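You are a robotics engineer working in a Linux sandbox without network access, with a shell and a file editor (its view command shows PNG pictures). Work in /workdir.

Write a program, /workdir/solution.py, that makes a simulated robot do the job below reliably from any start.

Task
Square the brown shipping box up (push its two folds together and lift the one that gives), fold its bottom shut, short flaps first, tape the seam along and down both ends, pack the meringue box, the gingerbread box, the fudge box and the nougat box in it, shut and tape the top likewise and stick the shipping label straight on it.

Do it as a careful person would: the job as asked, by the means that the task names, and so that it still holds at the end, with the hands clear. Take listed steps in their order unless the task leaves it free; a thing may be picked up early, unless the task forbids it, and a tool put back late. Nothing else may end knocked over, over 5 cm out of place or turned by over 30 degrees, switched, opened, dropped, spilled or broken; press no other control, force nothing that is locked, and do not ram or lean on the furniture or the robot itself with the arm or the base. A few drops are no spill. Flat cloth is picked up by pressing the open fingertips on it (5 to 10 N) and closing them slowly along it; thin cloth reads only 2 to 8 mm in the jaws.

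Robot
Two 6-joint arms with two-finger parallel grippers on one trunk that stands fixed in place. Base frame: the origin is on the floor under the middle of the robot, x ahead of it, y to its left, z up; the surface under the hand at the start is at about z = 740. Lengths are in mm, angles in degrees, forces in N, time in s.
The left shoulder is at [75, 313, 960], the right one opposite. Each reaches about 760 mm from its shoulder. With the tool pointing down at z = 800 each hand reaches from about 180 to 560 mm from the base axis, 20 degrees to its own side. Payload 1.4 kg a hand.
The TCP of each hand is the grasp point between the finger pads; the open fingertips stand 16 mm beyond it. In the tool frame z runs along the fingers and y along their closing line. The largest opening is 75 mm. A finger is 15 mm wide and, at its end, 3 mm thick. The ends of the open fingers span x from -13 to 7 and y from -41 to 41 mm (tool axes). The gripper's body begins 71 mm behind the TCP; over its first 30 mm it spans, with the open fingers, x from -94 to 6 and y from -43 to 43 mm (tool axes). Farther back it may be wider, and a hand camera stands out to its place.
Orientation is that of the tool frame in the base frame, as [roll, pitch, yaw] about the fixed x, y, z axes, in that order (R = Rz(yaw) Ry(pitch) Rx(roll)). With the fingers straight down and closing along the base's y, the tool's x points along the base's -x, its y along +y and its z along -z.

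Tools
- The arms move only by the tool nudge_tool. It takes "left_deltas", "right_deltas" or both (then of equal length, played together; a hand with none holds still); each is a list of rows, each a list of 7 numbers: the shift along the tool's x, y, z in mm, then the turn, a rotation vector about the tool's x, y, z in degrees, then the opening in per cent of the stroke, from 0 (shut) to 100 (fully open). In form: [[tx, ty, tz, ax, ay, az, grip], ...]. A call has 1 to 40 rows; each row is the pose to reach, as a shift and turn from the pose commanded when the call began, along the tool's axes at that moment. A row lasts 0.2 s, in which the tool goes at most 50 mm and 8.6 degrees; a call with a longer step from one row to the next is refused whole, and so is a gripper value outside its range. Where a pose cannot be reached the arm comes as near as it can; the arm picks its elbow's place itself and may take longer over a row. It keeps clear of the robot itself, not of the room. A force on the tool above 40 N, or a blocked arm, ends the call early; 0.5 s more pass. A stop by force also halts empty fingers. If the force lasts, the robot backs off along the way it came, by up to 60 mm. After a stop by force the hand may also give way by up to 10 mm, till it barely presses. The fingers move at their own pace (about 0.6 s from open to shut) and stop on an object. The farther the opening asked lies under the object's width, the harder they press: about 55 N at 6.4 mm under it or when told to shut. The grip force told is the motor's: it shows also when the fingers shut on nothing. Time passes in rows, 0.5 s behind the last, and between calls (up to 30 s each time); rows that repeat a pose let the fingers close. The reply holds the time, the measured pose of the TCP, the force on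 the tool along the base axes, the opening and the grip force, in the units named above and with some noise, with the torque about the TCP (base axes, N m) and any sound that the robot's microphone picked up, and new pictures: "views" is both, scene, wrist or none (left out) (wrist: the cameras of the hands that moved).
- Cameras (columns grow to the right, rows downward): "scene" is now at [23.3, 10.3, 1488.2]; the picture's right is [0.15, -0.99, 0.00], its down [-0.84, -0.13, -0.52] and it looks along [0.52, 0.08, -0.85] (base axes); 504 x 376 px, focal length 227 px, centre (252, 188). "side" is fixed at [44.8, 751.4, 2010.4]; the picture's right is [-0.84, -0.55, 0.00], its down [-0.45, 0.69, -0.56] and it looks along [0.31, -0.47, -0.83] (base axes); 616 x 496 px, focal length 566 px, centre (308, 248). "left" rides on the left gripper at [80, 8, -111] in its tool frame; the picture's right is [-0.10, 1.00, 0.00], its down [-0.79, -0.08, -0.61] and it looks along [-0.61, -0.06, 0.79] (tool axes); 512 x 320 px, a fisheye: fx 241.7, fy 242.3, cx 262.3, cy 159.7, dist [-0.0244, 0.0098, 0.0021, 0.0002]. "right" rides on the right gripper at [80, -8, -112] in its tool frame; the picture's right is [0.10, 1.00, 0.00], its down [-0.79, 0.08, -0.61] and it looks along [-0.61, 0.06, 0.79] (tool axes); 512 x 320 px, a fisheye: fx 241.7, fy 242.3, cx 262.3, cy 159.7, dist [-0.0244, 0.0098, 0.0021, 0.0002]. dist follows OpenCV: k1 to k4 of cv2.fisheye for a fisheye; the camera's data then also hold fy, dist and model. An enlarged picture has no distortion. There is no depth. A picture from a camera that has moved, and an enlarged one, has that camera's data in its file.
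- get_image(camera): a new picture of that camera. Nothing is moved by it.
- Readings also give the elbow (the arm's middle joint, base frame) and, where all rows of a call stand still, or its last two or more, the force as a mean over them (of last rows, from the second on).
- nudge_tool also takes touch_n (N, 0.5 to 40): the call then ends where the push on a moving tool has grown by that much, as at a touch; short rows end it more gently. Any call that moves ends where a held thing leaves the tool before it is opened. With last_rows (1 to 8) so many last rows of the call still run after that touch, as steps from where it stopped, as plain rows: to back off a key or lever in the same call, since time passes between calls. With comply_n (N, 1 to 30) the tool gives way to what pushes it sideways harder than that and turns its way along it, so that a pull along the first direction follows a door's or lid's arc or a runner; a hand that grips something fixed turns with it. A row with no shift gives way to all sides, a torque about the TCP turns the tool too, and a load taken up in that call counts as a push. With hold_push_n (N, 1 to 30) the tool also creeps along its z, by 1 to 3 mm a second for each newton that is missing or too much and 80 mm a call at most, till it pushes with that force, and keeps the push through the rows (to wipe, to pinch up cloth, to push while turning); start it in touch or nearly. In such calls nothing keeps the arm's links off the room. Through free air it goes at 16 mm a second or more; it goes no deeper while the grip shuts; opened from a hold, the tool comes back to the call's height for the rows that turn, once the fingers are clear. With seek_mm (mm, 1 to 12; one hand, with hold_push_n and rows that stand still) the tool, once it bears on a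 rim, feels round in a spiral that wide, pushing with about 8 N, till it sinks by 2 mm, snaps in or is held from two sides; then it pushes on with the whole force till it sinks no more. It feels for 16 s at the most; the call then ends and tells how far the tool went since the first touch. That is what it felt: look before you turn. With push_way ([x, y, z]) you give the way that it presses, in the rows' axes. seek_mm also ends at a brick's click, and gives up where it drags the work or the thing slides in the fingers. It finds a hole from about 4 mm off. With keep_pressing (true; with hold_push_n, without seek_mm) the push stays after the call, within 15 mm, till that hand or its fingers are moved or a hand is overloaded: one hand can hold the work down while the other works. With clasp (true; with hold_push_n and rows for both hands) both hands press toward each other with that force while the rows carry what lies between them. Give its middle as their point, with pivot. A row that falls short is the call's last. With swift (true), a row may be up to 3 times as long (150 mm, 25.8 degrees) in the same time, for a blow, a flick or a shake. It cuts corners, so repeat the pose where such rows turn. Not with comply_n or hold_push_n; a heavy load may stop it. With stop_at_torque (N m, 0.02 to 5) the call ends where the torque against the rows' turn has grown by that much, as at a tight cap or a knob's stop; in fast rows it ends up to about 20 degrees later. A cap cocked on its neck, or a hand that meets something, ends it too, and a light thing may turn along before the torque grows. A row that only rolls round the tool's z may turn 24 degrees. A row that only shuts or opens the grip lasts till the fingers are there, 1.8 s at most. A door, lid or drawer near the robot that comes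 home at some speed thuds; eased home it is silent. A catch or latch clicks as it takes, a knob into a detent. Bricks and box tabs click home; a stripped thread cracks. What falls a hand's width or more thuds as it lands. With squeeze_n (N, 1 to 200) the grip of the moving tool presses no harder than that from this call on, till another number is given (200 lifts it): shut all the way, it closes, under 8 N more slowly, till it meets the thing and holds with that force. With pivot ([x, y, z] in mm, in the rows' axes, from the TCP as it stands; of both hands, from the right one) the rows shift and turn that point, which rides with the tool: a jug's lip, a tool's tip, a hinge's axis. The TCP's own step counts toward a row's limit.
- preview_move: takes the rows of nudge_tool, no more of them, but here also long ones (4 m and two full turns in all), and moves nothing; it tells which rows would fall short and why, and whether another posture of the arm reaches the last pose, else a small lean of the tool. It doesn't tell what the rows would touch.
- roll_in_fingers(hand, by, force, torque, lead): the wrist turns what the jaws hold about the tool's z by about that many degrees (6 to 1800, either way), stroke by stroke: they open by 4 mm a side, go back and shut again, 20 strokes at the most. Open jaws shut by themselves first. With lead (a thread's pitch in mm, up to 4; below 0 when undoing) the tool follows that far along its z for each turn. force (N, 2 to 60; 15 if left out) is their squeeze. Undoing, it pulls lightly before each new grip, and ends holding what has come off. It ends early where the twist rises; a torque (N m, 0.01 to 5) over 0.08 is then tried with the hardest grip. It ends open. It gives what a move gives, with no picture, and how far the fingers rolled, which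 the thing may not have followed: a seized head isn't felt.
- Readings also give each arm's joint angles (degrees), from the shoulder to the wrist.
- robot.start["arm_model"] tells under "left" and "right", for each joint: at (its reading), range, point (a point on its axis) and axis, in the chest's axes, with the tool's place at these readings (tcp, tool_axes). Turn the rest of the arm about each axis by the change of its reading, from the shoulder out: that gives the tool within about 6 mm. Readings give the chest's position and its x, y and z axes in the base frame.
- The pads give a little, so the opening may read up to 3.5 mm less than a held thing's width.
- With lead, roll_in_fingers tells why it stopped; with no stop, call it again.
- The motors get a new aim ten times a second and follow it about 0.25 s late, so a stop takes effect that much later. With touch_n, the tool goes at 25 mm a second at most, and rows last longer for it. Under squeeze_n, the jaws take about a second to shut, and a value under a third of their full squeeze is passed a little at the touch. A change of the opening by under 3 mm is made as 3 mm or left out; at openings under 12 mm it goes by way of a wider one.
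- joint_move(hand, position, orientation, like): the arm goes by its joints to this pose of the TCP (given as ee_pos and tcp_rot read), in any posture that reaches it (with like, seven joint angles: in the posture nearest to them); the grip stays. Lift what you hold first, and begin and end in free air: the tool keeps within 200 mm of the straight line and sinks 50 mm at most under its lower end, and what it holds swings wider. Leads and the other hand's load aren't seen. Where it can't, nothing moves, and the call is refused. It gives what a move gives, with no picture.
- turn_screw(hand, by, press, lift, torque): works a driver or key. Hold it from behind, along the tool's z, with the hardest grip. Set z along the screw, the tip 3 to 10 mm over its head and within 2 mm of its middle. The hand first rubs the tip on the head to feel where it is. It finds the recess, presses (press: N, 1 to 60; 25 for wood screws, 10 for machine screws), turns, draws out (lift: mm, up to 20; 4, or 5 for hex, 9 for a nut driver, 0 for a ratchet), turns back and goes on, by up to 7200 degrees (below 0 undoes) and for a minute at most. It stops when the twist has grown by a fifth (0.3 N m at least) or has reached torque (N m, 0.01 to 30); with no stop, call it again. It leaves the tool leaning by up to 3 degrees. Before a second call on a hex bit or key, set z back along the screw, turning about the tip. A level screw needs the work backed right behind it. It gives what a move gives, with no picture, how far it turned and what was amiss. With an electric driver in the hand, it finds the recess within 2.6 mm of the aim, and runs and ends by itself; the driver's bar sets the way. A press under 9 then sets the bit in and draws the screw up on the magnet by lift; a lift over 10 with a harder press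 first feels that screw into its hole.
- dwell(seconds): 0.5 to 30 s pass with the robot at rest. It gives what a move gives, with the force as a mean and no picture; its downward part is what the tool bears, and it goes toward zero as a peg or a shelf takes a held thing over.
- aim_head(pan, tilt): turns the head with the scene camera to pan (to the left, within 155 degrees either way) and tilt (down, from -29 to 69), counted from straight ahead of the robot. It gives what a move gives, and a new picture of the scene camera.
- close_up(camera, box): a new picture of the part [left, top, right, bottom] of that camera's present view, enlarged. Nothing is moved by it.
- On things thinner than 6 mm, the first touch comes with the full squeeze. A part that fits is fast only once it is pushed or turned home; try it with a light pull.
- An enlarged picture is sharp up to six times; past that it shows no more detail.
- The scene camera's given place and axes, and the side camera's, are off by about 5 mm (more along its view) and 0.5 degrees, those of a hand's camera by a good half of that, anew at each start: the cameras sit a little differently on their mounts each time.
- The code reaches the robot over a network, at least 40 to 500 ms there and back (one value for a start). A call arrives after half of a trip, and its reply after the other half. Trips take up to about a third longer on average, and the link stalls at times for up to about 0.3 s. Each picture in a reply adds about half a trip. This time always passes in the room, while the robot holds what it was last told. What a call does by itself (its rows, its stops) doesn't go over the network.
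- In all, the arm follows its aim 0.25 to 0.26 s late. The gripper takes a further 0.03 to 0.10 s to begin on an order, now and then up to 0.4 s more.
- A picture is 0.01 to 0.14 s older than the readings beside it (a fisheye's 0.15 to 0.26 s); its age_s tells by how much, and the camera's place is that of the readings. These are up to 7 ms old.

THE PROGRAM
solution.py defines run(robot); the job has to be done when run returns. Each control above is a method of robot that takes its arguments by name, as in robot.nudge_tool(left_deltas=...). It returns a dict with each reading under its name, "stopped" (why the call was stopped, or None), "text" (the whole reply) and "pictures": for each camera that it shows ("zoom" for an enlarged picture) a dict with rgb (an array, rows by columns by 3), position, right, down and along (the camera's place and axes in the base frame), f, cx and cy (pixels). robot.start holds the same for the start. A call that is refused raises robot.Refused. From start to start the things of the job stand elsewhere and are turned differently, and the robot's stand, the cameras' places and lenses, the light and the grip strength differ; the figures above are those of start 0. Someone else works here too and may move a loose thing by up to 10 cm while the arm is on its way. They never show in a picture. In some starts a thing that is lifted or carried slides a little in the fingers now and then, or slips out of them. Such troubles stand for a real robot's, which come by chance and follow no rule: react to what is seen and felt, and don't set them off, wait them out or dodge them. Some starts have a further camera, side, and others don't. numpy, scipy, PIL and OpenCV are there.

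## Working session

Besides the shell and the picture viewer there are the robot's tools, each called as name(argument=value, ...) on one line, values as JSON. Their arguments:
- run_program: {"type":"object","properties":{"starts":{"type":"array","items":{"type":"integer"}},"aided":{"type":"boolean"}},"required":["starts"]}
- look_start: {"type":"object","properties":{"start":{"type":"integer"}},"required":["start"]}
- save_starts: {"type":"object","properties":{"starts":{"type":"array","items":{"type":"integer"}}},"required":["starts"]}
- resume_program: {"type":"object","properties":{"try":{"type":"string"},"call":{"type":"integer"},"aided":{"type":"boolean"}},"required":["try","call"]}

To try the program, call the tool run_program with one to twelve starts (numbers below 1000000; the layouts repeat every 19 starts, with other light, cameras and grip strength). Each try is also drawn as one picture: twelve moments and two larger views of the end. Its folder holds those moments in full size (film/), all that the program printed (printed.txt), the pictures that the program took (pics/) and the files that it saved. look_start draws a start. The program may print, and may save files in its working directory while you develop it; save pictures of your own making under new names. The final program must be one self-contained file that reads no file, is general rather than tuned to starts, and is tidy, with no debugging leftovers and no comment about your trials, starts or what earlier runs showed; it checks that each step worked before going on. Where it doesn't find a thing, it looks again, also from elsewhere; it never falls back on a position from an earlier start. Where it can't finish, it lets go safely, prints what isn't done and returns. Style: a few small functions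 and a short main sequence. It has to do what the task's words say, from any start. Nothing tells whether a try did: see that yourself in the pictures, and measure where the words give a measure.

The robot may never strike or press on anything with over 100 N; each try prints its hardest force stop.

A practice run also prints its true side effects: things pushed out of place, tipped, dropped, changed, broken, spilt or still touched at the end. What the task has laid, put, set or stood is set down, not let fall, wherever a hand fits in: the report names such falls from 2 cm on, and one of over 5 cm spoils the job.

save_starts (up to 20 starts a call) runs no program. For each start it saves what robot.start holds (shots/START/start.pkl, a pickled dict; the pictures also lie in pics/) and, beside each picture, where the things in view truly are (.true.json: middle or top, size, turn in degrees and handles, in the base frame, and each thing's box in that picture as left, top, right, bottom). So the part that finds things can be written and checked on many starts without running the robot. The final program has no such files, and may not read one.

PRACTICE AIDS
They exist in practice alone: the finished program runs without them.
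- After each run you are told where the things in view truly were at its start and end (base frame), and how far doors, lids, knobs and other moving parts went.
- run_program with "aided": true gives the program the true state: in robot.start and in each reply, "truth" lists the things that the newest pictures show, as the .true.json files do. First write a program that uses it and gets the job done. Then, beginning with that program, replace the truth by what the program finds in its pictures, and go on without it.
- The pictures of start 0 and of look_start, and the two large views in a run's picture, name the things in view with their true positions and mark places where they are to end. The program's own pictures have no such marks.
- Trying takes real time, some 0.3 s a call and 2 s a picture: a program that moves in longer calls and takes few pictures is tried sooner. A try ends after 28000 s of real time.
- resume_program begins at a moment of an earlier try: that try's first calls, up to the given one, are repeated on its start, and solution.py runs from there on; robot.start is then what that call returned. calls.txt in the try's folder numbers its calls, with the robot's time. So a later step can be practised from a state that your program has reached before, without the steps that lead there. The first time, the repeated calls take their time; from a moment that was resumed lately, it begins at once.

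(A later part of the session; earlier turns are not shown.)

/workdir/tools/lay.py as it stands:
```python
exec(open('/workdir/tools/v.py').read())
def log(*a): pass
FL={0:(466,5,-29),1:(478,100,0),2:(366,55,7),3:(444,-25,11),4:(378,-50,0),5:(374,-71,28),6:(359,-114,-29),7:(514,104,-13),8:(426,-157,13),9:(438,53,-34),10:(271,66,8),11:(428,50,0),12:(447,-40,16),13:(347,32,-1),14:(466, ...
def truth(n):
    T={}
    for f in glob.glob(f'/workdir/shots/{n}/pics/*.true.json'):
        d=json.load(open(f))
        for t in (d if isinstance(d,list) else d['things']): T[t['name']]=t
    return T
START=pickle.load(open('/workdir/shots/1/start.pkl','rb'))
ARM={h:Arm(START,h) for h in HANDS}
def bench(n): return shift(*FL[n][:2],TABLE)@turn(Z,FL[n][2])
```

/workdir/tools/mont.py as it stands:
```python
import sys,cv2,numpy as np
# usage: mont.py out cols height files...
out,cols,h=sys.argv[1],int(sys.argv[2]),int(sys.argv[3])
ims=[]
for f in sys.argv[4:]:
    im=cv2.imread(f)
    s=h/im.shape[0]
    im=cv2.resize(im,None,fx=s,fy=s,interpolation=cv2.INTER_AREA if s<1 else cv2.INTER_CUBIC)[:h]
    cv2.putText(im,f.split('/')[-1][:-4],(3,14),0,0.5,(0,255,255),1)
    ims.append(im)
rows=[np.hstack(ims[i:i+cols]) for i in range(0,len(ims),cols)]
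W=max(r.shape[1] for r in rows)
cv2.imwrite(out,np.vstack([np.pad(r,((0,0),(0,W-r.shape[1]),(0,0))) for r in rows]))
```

resume_program(try="098_start2", call=549)

```text
start 2: the program ran to its end; ended at 2566 s after 694 calls; force stops 0; side effects: none; picture: runs/108_start2/film.png
truly, at the start (base frame, mm): meringue box middle [299.0, 331.0, 761.0], turned 21.0 degrees; brown shipping box inside top [312.0, 129.0, 823.0], turned -83.0 degrees; gingerbread box middle [307.0, 452.0, 757.0], turned -174.0 degrees; fudge box middle [294.0, -393.0, 755.0], turned -6.0 degrees; nougat box middle [421.0, -422.0, 754.0], turned -126.0 degrees; shipping label middle [443.0, 361.0, 815.0], turned -109.0 degrees; label feeder middle [467.0, 353.0, 777.0], turned -109.0 degrees; brown shipping box left wall middle [352.0, 164.0, 748.0], turned to 2.0 degrees (shut 90.0, open 0.0); brown shipping box left top flap middle [439.0, 174.0, 748.0], turned to 0.0 degrees (shut 90.0, open 0.0); brown shipping box left bottom flap middle [266.0, 154.0, 748.0], turned to 0.0 degrees (shut 90.0, open 0.0); red tape gun middle [415.0, -233.0, 769.0], turned -13.0 degrees; short toadstool stem middle [348.0, -620.0, 777.0], turned -90.0 degrees; brown shipping box front top flap middle [447.0, 145.0, 742.0], turned to 0.0 degrees (shut 90.0, open 0.0); brown shipping box front bottom flap middle [265.0, 124.0, 742.0], turned to 0.0 degrees (shut 90.0, open 0.0); chocolate fir middle [448.0, -620.0, 795.0], turned -90.0 degrees; tall toadstool stem middle [398.0, -670.0, 788.0], turned -90.0 degrees
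truly, at the end (base frame, mm): brown shipping box middle [414.0, -80.0, 792.0], turned 158.0 degrees; meringue box middle [500.0, 10.0, 768.0], turned -27.0 degrees; gingerbread box middle [467.0, -43.0, 764.0], turned 156.0 degrees; fudge box middle [382.0, -4.0, 762.0], turned 155.0 degrees; nougat box middle [401.0, 47.0, 761.0], turned -23.0 degrees; shipping label middle [461.0, 33.0, 845.0], turned -113.0 degrees; short toadstool stem middle [348.0, -620.0, 777.0], turned -90.0 degrees; chocolate fir middle [448.0, -620.0, 795.0], turned -90.0 degrees; tall toadstool stem middle [398.0, -670.0, 788.0], turned -90.0 degrees; label feeder middle [467.0, 353.0, 777.0], turned -109.0 degrees; chocolate fir middle [448.0, -670.0, 795.0], turned -90.0 degrees; short toadstool stem middle [348.0, -720.0, 777.0], turned -90.0 degrees; cake pillar middle [498.0, -620.0, 801.0], turned -90.0 degrees; cake pillar middle [498.0, -670.0, 801.0], turned -90.0 degrees; drying block middle [423.0, -695.0, 754.0], turned -90.0 degrees; chocolate fir middle [448.0, -720.0, 795.0], turned -90.0 degrees
truly, parts that move: brown shipping box left wall turns from 90 (shut) to 0 (open) degrees: 2 at the start, 2 to 89 on the way, 88.9 at the end; brown shipping box left top flap turns from 90 (shut) to 0 (open) degrees: 0 at the start, -1.8 to 127.2 on the way, 89.9 at the end; brown shipping box left bottom flap turns from 90 (shut) to 0 (open) degrees: 0 at the start, 0 to 90 on the way, 89.7 at the end; brown shipping box front top flap turns from 90 (shut) to 0 (open) degrees: 0 at the start, -1 to 90.3 on the way, 89.8 at the end; brown shipping box front bottom flap turns from 90 (shut) to 0 (open) degrees: 0 at the start, 0 to 90.1 on the way, 90 at the end; brown shipping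 box back wall turns from 90 (shut) to 0 (open) degrees: 91 at the start, 91 to 91.1 on the way, 91.1 at the end; brown shipping box back bottom flap turns from 90 (shut) to 0 (open) degrees: 90.3 at the start, 89.9 to 90.3 on the way, 90 at the end; brown shipping box back top flap turns from 90 (shut) to 0 (open) degrees: 1.1 at the start, 0.4 to 90.3 on the way, 90.2 at the end
Stopped, because the shipping label isn't where it was. Not done: stick the label on
```

```bash
cd /workdir; cut -c1-170 runs/108*/log.txt | grep -v '^\[\|^easiest\|^search\|^confirm\|^   gun'
```

```text
== 9 turn_over call 549 t=1153 20:54 cpu 0
flaps (90, 90, 90, 90) [441.3  -5.8 871. ] 66.8 0.46
tape [56. 57. 56. 55. 55. 56. 57. 54. 53. 55. 54. 54. 54. 54. 56. 55. 53. 54. 51. 51. 55. 24. 22. 24.]
   box [] mid [368.7  13.8 918.9]
#569 turned! |  | in None None | tips [403.2  91.4 918.1] [334.3 -63.8 919.7] | F [10  6 -4] [ 6 -6 -2]
flaps (90, 90, 90, 90) [427.2 -10.8 871. ] 70.3 0.45
tape [-3. -1. -0.  0.  2.  1.  5.  8.  3.  4.  5. -3. -1. -2. -2. -3. -3. -6. -2. -0. -3. -2.  0.  0.]
flaps (0, 0, 0, 0) [426.1  -9.1 792.5] 69.8 0.51
== 10 pack call 584 t=1221 20:55 cpu 7
flaps (0, 0, 0, 0) [426.1  -8.9 792.5] 69.7 0.51
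#600 moved! |  | in None None | tips [322.9  -4.9 893.1] [ 259.  -491.2 1006.9] | F [ 3 -4  4] [ 1  0 -1]
flaps (0, 0, 0, 0) [409.6  -6.1 792.5] 15.5 0.55
found meringue box [297.5 330.5 740. ] 20.6 0.66
#646 down! -2.6 |  | in None None | tips [454.6 -59.5 779.3] [ 258.5 -491.8 1009.6] | F [ 1 -2  4] [1 0 0]
== 11 pack call 649 t=1355 20:57 cpu 14
flaps (0, 0, 0, 0) [412.4 -10.2 792.5] 15.3 0.53
found gingerbread box [306.4 451.8 740. ] 5.7 0.61
#685 down! 2.2 |  | in None None | tips [401.1 -79.3 776.7] [ 257.9 -492.2 1010.5] | F [-1  0  3] [ 1  0 -1]
== 12 pack call 688 t=1427 20:58 cpu 17
flaps (0, -3, 0, 3) [414.6 -12.5 792.5] 14.7 0.52
found fudge box [ 288.4 -391.6  740. ] 173.5 0.5
#722 down! 3.0 |  | in None None | tips [ 258.6  476.4 1004.2] [373.6  43.7 776.2] | F [2 2 2] [ 0 -1  5]
== 13 pack call 725 t=1496 21:00 cpu 21
flaps (0, 0, 0, 0) [414.1 -10.1 792.5] 14.8 0.55
found nougat box [ 414.2 -420.1  740. ] 53.3 0.67
#765 down! 0.4 |  | in None None | tips [ 257.1  475.9 1004.6] [424.4  61.7 763.4] | F [1 1 1] [0 0 5]
== 14 fold_short call 768 t=1577 21:01 cpu 25
flaps (0, 0, 0, 0) [413.6 -10.1 792.5] 15.0 0.55
#793 held! |  | in None None | tips [384.8  51.8 798.4] [426.2 -77.1 805.3] | F [ 0 -3  6] [-3  1  9]
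flaps (0, 78, 0, 78) [413.   -9.7 792.5] 14.9 0.61
== 15 fold_long call 798 t=1648 21:03 cpu 32
flaps (0, 78, 0, 78) [413.3  -9.7 792.5] 15.0 0.61
#825 bent! 58 |  | in None None | tips [423.3  81.9 867.4] [392.7 -14.5 836.3] | F [-1  2  8] [-3 -1  3]
flaps (0, 86, 33, 86) [416.7 -12.9 792.5] 15.3 0.59
#854 flat! |  | in None None | tips [314.4  45.6 894.5] [439.7 -19.7 842.5] | F [4 0 0] [ 4 -1 15]
#858 bent! 70 |  | in None None | tips [361.   59.5 858.1] [439.8 -19.3 842.7] | F [-4 -1  9] [ 3 -2 14]
#866 moved! |  | in None None | tips [344.  -16.8 882.4] [425.9 -23.3 955.9] | F [0 0 5] [ 2  1 -3]
flaps (36, 88, 54, 88) [441.3  -4.9 792.5] 67.6 0.64
== 16 tape call 872 t=1851 21:07 cpu 39
flaps (36, 88, 54, 88) [441.4  -5.1 792.5] 67.6 0.64
found tape gun [ 320.9 -227.8  769. ] -15.0 0.66
see gun right [ 3.5 -5.1 -1.7] [-0.   0.4 -0.5] 0.81
see gun right [-3.   0.6  0.1] [ 0.  -0.2  2.2] 0.82
see gun left [-10.2   3.9  -0.8] [-0.   0.6 -5.6] 0.79
see gun right [ 4.9  1.8 -1.7] [ 0.  -0.1 -2. ] 0.8
#955 shut! -3.1 |  | in None None | tips [358.5  25.2 841.9] [ 644.8  -80.3 1056.2] | F [-3 -2 23] [-12  -2  -5]
flaps (87, 45, 60, 93) [441.7  -4.4 792.5] 67.1 0.53
MISS tape a long flap stays up
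== None withdraw call 957 t=2013 21:09 cpu 45
#958 miss! |  | in None None | tips [361.8  22.7 846. ] [ 645.   -80.3 1056.9] | F [ 0 -3 18] [-12  -1  -5]
flaps (51, 88, 54, 88) [441.6  -4.2 792.5] 66.8 0.67
see gun right [ 4.2 -0.2  1.2] [-0.  -0.4 -1.6] 0.79
#984 shut! -3.1 |  | in None None | tips [361.1  31.4 841.9] [ 646.7  -81.4 1058.8] | F [-2  0 25] [-12  -1  -4]
flaps (90, 90, 90, 90) [442.1  -3.9 792.5] 67.0 0.58
#1006 wall1! |  | in None None | tips [364.3  29.9 844.9] [ 613.3  -64.1 1009.5] | F [-3 -1 19] [  7  -1 -11]
#1028 mid! |  | in None None | tips [362.6  30.6 845. ] [ 472.7   -6.6 1047.3] | F [ 0 -2 14] [8 2 2]
bear {'left': array([ 5.3,  3.5, -3.1])}
#1070 down! |  | in None None | tips [454.5  61.8 841.9] [232.3  95.7 940.6] | F [ 0 -1 20] [-3  2  3]
  #1071 heard: snap
flaps (90, 90, 90, 90) [441.6  -3.8 792.5] 67.0 0.51
tape [55. 54. 52. 53. 57. 53. 55. 53. 51. 56. 53. 54. 53. 53. 51. 50. 53. 53. 49. 49. 49. 24. 20. 20.]
== 17 put_gun call 1081 t=2253 21:14 cpu 52
see gun right [ 1.2 -1.   0.5] [ 0.  -0.1  1.9] 0.78
see gun right [ 1.1 -0.3  0.1] [ 0.  -0.2  3.8] 0.79
see gun left [-9.4  1.  -1.2] [ 0.   0.3 -2.2] 0.76
see gun right [ 0.5  1.5 -1.5] [0.  0.1 1. ] 0.78
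found tape gun [ 322.2 -228.1  769. ] -13.0 0.65
== 18 stick_label call 1144 t=2378 21:16 cpu 53
found shipping label [440.9 360.2 815. ] -19.0 0.82
#1161 pinch! 0.3 |  | in None None | tips [401.1 373.9 826.6] [ 263.1 -490.6  999.3] | F [1 2 3] [ 2  0 -2]
label [24.9 18.6  0. ] 0.3 0.6
flaps (90, 90, 90, 90) [441.7  -3.9 792.5] 67.0 0.52
#1186 laid! |  | in None None | tips [419.3  47.6 859.2] [ 264.2 -491.3 1002.9] | F [ 5  0 -4] [ 0 -1 -1]
MISS stick_label the box can't be made out
== None withdraw call 1226 t=2532 21:20 cpu 58
#1227 miss! |  | in None None | tips [258.4 473.7 999.1] [ 262.  -490.3 1005.4] | F [-3 -3 -3] [ 5 -3  4]
found shipping label [654.7 752.8 815. ] -143.2 0.43
UNREACH 1 left travel [-30.   89.9  12.8 137.6 113.3 -83.5] 484.14078660489065
UNREACH 2 left 29 [-30.   89.7  12.8  89.6 113.3 -83.5]
UNREACH 3 left 53 [-30.   89.7  12.8  92.1 113.3 -83.5]
UNREACH 20 left 440 [-30.   91.9  12.8 130.8 113.3 -83.5]
MISS stick_label the shipping label isn't where it was
== None withdraw call 1238 t=2554 21:20 cpu 61
#1239 miss! |  | in None None | tips [426.5 633.4 725.2] [ 259.2 -487.5 1004.3] | F [7 5 1] [ 4 -2  2]
UNREACH 1 left 2 [-29.9  87.5  22.7  81.6 113.1 -83.4]
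UNREACH 2 left 2 [-29.9  87.5  22.7  81.6 113.1 -83.4]
UNREACH 3 left 2 [-29.9  87.5  22.7  81.6 113.1 -83.4]
GAVE UP
```

```bash
cd /workdir; tail -n 32 runs/108*/log.txt | cut -c1-200 | head -22; P=runs/108_start2/pics; python3 tools/mont.py view/a.png 3 400 $(ls $P/*zoom.png | sort -V | tail -n 14 | head -6) 
```

```text
found tape gun [ 322.2 -228.1  769. ] -13.0 0.65
== 18 stick_label call 1144 t=2378 21:16 cpu 53
found shipping label [440.9 360.2 815. ] -19.0 0.82
easiest 0  0.0
confirm shipping label [ 0.1 -0.5] 0.96 [-0.  -0.4] 0.96
#1161 pinch! 0.3 |  | in None None | tips [401.1 373.9 826.6] [ 263.1 -490.6  999.3] | F [1 2 3] [ 2  0 -2]
label [24.9 18.6  0. ] 0.3 0.6
search (90, 90, 90, 90) [441.7  -3.9 792.5] 67.0 0.52 0.87 (90, 90, 90, 90):1.52
flaps (90, 90, 90, 90) [441.7  -3.9 792.5] 67.0 0.52
confirm shipping box [0.5 0.3] 0.54 [0.5 0.2] 0.54
#1186 laid! |  | in None None | tips [419.3  47.6 859.2] [ 264.2 -491.3 1002.9] | F [ 5  0 -4] [ 0 -1 -1]
easiest 0 [60, 60, 0] 0.0
search (90, 90, 90, 90) [440.1  -4.1 792.5] 67.5 0.61 0.44 (90, 90, 90, 90):1.61
search (90, 90, 90, 90) [441.1  -3.7 792.5] 67.6 0.68 0.36 (90, 90, 90, 90):1.68
search (90, 90, 90, 90) [440.2  -4.  792.5] 67.5 0.6 0.45 (90, 90, 90, 90):1.60
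MISS stick_label the box can't be made out
== None withdraw call 1226 t=2532 21:20 cpu 58
#1227 miss! |  | in None None | tips [258.4 473.7 999.1] [ 262.  -490.3 1005.4] | F [-3 -3 -3] [ 5 -3  4]
found shipping label [654.7 752.8 815. ] -143.2 0.43
easiest 8  554.2
UNREACH 1 left travel [-30.   89.9  12.8 137.6 113.3 -83.5] 484.14078660489065
UNREACH 2 left 29 [-30.   89.7  12.8  89.6 113.3 -83.5]
```

View /workdir/view/a.png

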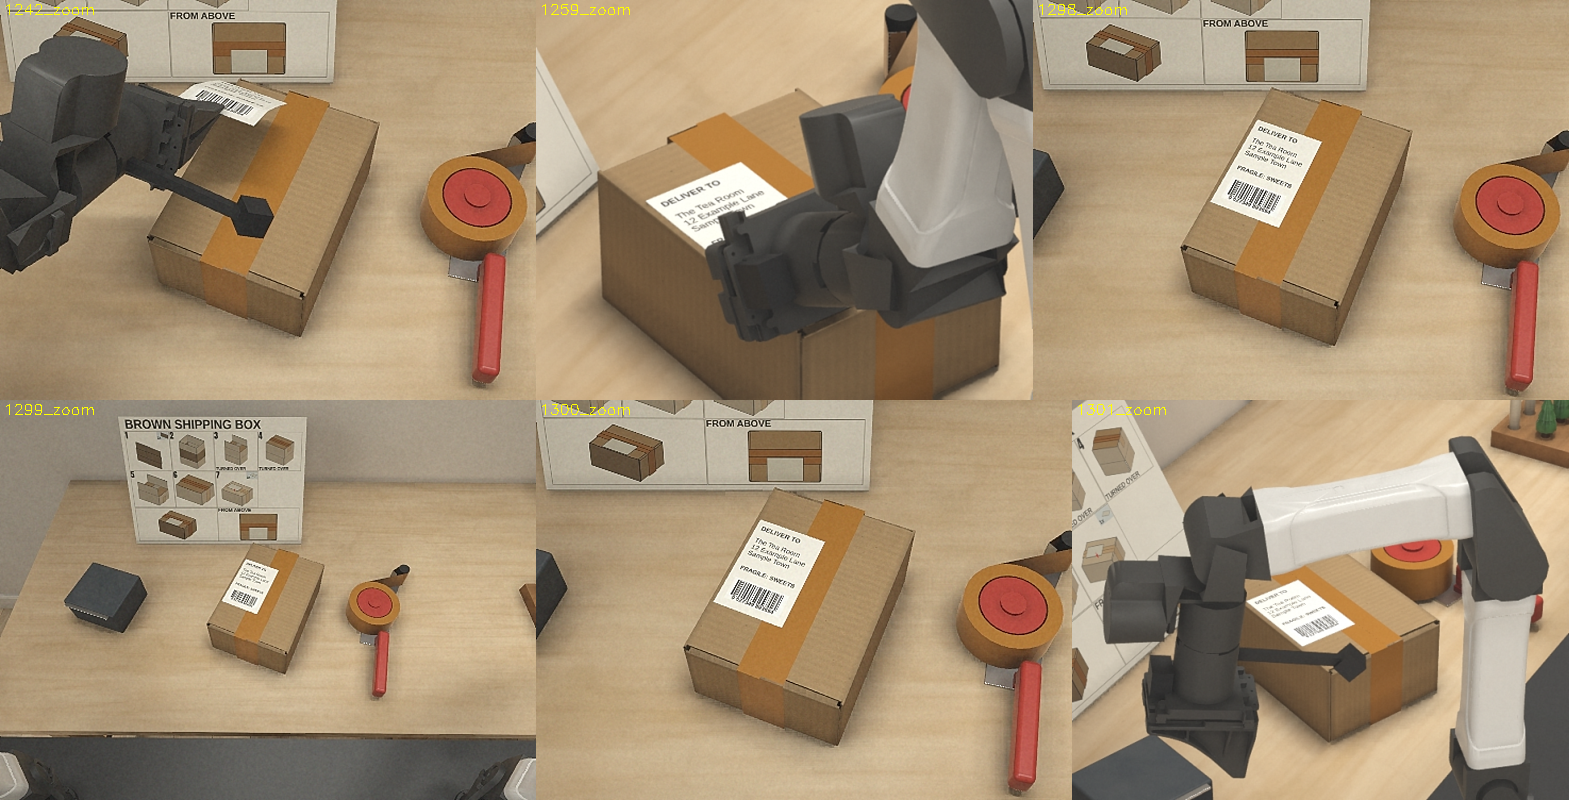

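```bash
cd /workdir; grep -n -A6 '#955' runs/108*/log.txt | cut -c1-250; grep -n -A3 '#984' runs/108*/log.txt | cut -c1-250; P=runs/108_start2/pics; ls $P/*zoom.png | sort -V | tr '\n' ' ' | sed 's#runs/108_start2/pics/##g; s/_zoom.png//g'; ls runs/108_start2/s
```

```text
95:#955 shut! -3.1 |  | in None None | tips [358.5  25.2 841.9] [ 644.8  -80.3 1056.2] | F [-3 -2 23] [-12  -2  -5]
96-search (90, 90, 45, 90) [442.1  -4.6 792.5] 67.0 0.6 0.89 (90, 90, 45, 90):1.60 (90, 90, 90, 90):1.59 (45, 90, 90, 90):1.53
97-flaps (87, 45, 60, 93) [441.7  -4.4 792.5] 67.1 0.53
98-MISS tape a long flap stays up
99-== None withdraw call 957 t=2013 21:09 cpu 45
100-   gun [ 644.8  -90.  1096.7] [596.1 -65.8 871.6] box [441.7  -4.4 792.5] []
101-#958 miss! |  | in None None | tips [361.8  22.7 846. ] [ 645.   -80.3 1056.9] | F [ 0 -3 18] [-12  -1  -5]
108:#984 shut! -3.1 |  | in None None | tips [361.1  31.4 841.9] [ 646.7  -81.4 1058.8] | F [-2  0 25] [-12  -1  -4]
109-search (90, 90, 90, 90) [441.9  -3.9 792.5] 67.0 0.58 0.91 (90, 90, 90, 90):1.58 (90, 90, 45, 90):1.58 (45, 90, 90, 90):1.54
110-flaps (90, 90, 90, 90) [442.1  -3.9 792.5] 67.0 0.58
111-[-148.  -68.   97.] [-149.4   -0.   -68.3] trim [0. 0. 0.] 0 0 L [84.8 -0.5 -0.3] [ 1.  3. 19.] [ 4.  3. -1.]
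608 609 610 615 628 642 643 644 645 660 665 666 671 686 707 712 713 717 729 747 752 753 757 773 785 789 790 795 811 829 833 839 858 863 864 868 891 899 921 925 933 940 941 942 946 960 967 990 1008 1015 1024 1026 1027 1035 1038 1044 1054 1056 1076 1098 1141 1151 1152 1155 1162 1185 1201 1216 1217 1222 1234 1237 1238 1242 1259 1298 1299 1300 1301 1302 1303 1304 1305 1306 1307 1312 1313 0569.png
0600.png
0646.png
0685.png
0722.png
0765.png
0793.png
0825.png
0854.png
0858.png
0866.png
0955.png
0958.png
0984.png
1006.png
1028.png
1070.png
1161.png
1186.png
1227.png
1239.png
```

```bash
cd /workdir; P=runs/108_start2/pics; python3 tools/mont.py view/a.png 3 400 $P/1024_zoom.png $P/1026_zoom.png $P/1054_zoom.png $P/1056_zoom.png runs/108_start2/s/0765.png runs/108_start2/s/0858.png
```

```text
(no output)
```

View /workdir/view/a.png

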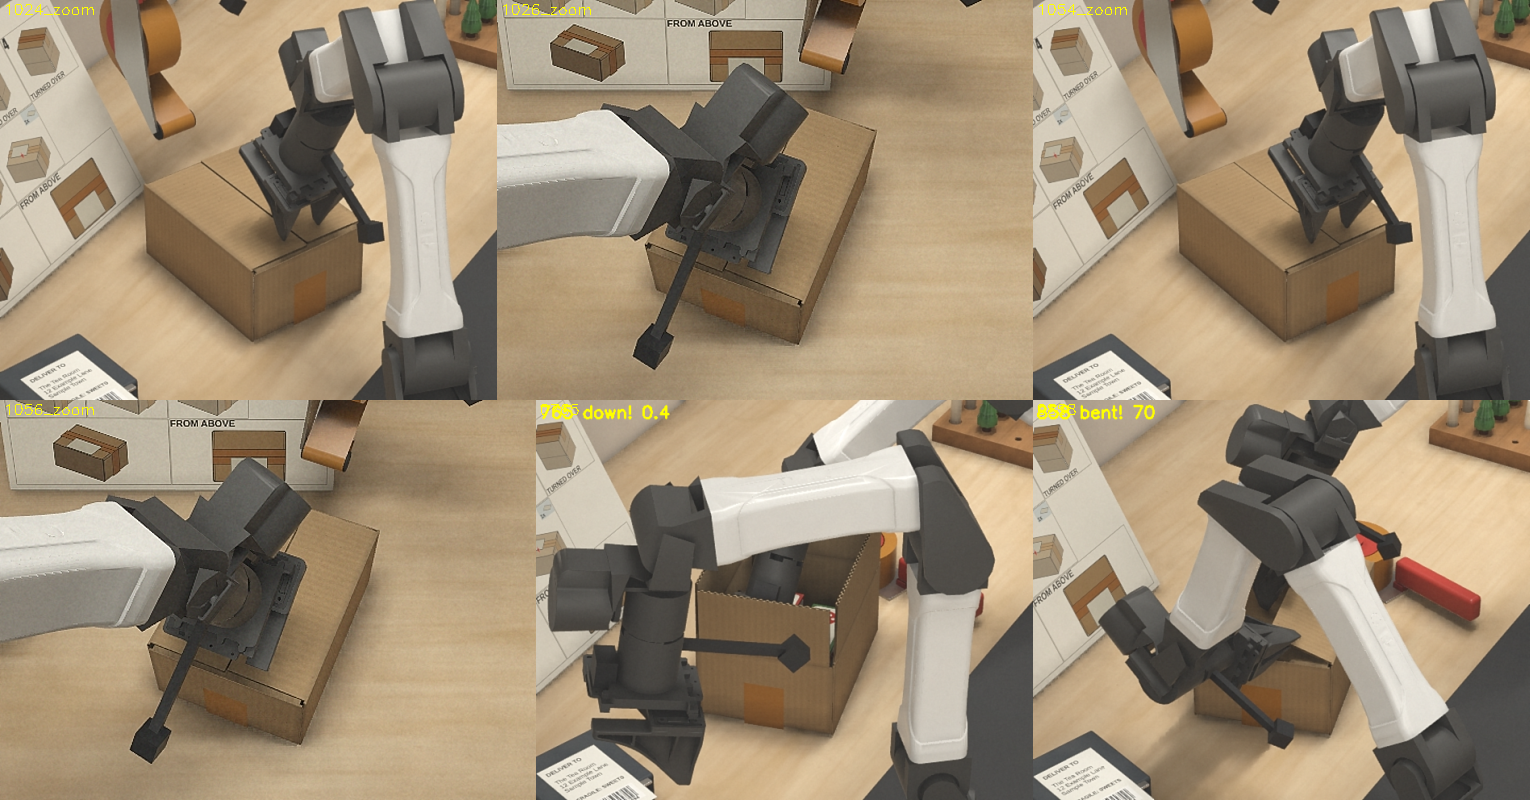

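```bash
cd /workdir; grep -h "isn't where" runs/09[4-9]*/log.txt | sort | uniq -c; grep -l "isn't where" runs/09[4-9]*/log.txt; sed -n '600,606p' runs/108_start2/calls.txt | cut -c1-200; sed -n 60,120p tools/dry.py; cat l.sh
```

```text
      3 MISS pack the nougat box isn't where it was
runs/098_start9/log.txt
600 1262.4 s close_up
601 1264.2 s nudge_tool
602 1266.1 s nudge_tool
603 1267.8 s nudge_tool
604 1272.9 s nudge_tool
605 1273.2 s close_up
606 1275.7 s close_up
                s.bad(h[0]+'-limit',np.minimum(a.read-a.limits[0],a.limits[1]-a.read).min(),2)
                s.bad(h[0]+'-table',(b[:,2]-b[:,3])[:len(b)-len(a.held)].min()-TABLE,-16)
            l,r=(B[h][:len(B[h])-len(s.arms[h].held)] for h in HANDS)
            s.bad('arms',(np.linalg.norm(l[:,None,:3]-r[:,:3],axis=2)-l[:,3:]-r[:,3]).min(),10)
        for h in commands: s.arms[h].told=commands[h][-1]
QS={h:[] for h in HANDS};RIG=[None]
_cmd,_solve=Arm.command,Arm.solve
def command(a,q):
    QS['left' if a is RIG[0].arms['left'] else 'right'].append(q);return _cmd(a,q)
Arm.command=command
def unreach(side,miss,*q):
    RIG[0].bad(side[0]+'-reach',-(q[1] if miss=='travel' else miss),-1)
def log(*a):
    if not isinstance(a[0],str): return
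    if a[0] in('room','terms') and len(RIG[0].notes)<4: RIG[0].notes.append(' '.join(map(str,a[1:])))
    if a[0]=='easiest' and a[-1]>float(os.environ.get('E',12)): RIG[0].notes.append('%s %s %.0f'%(RIG[0].step,*a[2:]))
def dry(n,steps):
    g=RIG[0]=Dry(n)
    for i,(name,step,*a) in enumerate(STEPS):
        if i<3 or i>max(steps): continue
        g.step='%d%s'%(i,step.__name__[:6]);g.target={pack:a and a[0],stick_label:LABEL,tape:GUN,put_gun:GUN}.get(step)
        if i in steps: step(g,*a)
        else:
            if step==square_up: g.remember(BOX,g.places[BOX]@shift(y=-146),lying(90))
            elif step==pack: g.rooms.pop(a[0])
            elif step!=put_gun: g.remember(BOX,station(g,*(TAPING if step in(fold_long,tape,turn_over) else FOLDING),BRIM if i<9 else LID),None,[box_room()])
    return g
if __name__=='__main__' and len(sys.argv)>1:
    for n in eval(sys.argv[1]):
        g=dry(n,eval(sys.argv[2]) if len(sys.argv)>2 else range(30))
        print(n,'; '.join(f'{s} {k} {v:.0f} {w}' for (s,k),(v,w) in g.worst.items()),g.notes or '',flush=True)
#!/bin/bash
# l.sh RUN [grep-pattern] : condensed log
cd /workdir; for d in runs/$1*; do echo "### $d"; grep -E "${2:-^==|MISS|STOP|UNREACH|heard|DONE|route}" $d/log.txt | cut -c1-${W:-200}; tail -n 6 $d/printed.txt | cut -c1-200; done
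```

```bash
cd /workdir; python3 - <<'EOF'
import collections
L=[l.split() for l in open('runs/108_start2/calls.txt') if l[0].isdigit()]
t=[float(l[1]) for l in L];d=[(b-a,l[3]) for a,b,l in zip(t,t[1:],L[1:])][550:1226]
H=collections.defaultdict(list)
for x,k in d: H[k,min(int(x/0.5)*0.5,6) if k=='nudge_tool' else int(x>3)].append(x)
for k in sorted(H): print(k,len(H[k]),round(sum(H[k])))
EOF
grep -B8 "isn't where" runs/098_start9/log.txt | cut -c1-160 | head -40
```

```text
('close_up', 0) 75 50
('close_up', 1) 1 3
('dwell', 0) 36 54
('dwell', 1) 3 29
('nudge_tool', 1.0) 198 252
('nudge_tool', 1.5) 176 304
('nudge_tool', 2.0) 64 139
('nudge_tool', 2.5) 30 80
('nudge_tool', 3.0) 11 35
('nudge_tool', 3.5) 20 75
('nudge_tool', 4.0) 9 38
('nudge_tool', 4.5) 24 112
('nudge_tool', 5.0) 7 36
('nudge_tool', 5.5) 1 6
('nudge_tool', 6) 21 166
search (0, 0, 0, 0) [414.   -9.6 792.5] 14.2 0.51 0.64 (0, 0, 0, 0):1.51
flaps (0, 0, 0, 0) [414.1  -9.9 792.5] 14.1 0.51
easiest 0 -5 0.0
found nougat box [713.8 391.6 740. ] -153.7 0.64 0.78
easiest 67 [39, 20, 180] 308.2
UNREACH 1 right travel [46.3 84.7 13.5 26.4 95.1 29.5] 243.87404530727903
route right 8 (0, 30) 101.76672008684196 -5.163112114174851
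confirm nougat box [-13.1  11.3] 0.31 [-50.7   5.7] 0.41
MISS pack the nougat box isn't where it was
--
UNREACH 3 right 4 [46.6 83.1 16.8 24.8 94.5 29.7]
search (0, 0, 0, 0) [411.5 -16.  792.5] 14.2 0.5 0.61 (0, 0, 0, 0):1.50
flaps (0, 0, 3, 0) [411.9 -16.3 792.5] 14.5 0.51
easiest 0 -5 0.0
found nougat box [714.2 391.2 740. ] -153.4 0.64 0.78
easiest 67 [39, 20, 180] 308.2
route right 8 (0, 30) 101.76672008684196 -5.158017686739868
confirm nougat box [-10.9  11.8] 0.32 [-51.8   5.7] 0.42
MISS pack the nougat box isn't where it was
#819 miss! | bbf=90 bw=91 fbf=90 rbf=90 rw=89 | in [412.0, -15.0, 748.0] 104.0 | tips [262.2 477.5 996.5] [549.5 224.7 822.3] | F [-1  0 -1] [-5 -4  2]
search (0, 0, 0, 0) [410.6 -18.4 792.5] 14.0 0.53 0.61 (0, 0, 0, 0):1.53
flaps (0, 0, 3, 0) [411.3 -18.5 792.5] 14.0 0.51
easiest 0 -5 0.0
found nougat box [714.2 391.2 740. ] -153.4 0.64 0.78
easiest 67 [39, 20, 180] 308.2
route right 8 (0, 30) 101.76672008684196 -5.1560409416618995
confirm nougat box [-13.8  11.3] 0.32 [-49.4   6.2] 0.41
MISS pack the nougat box isn't where it was
```

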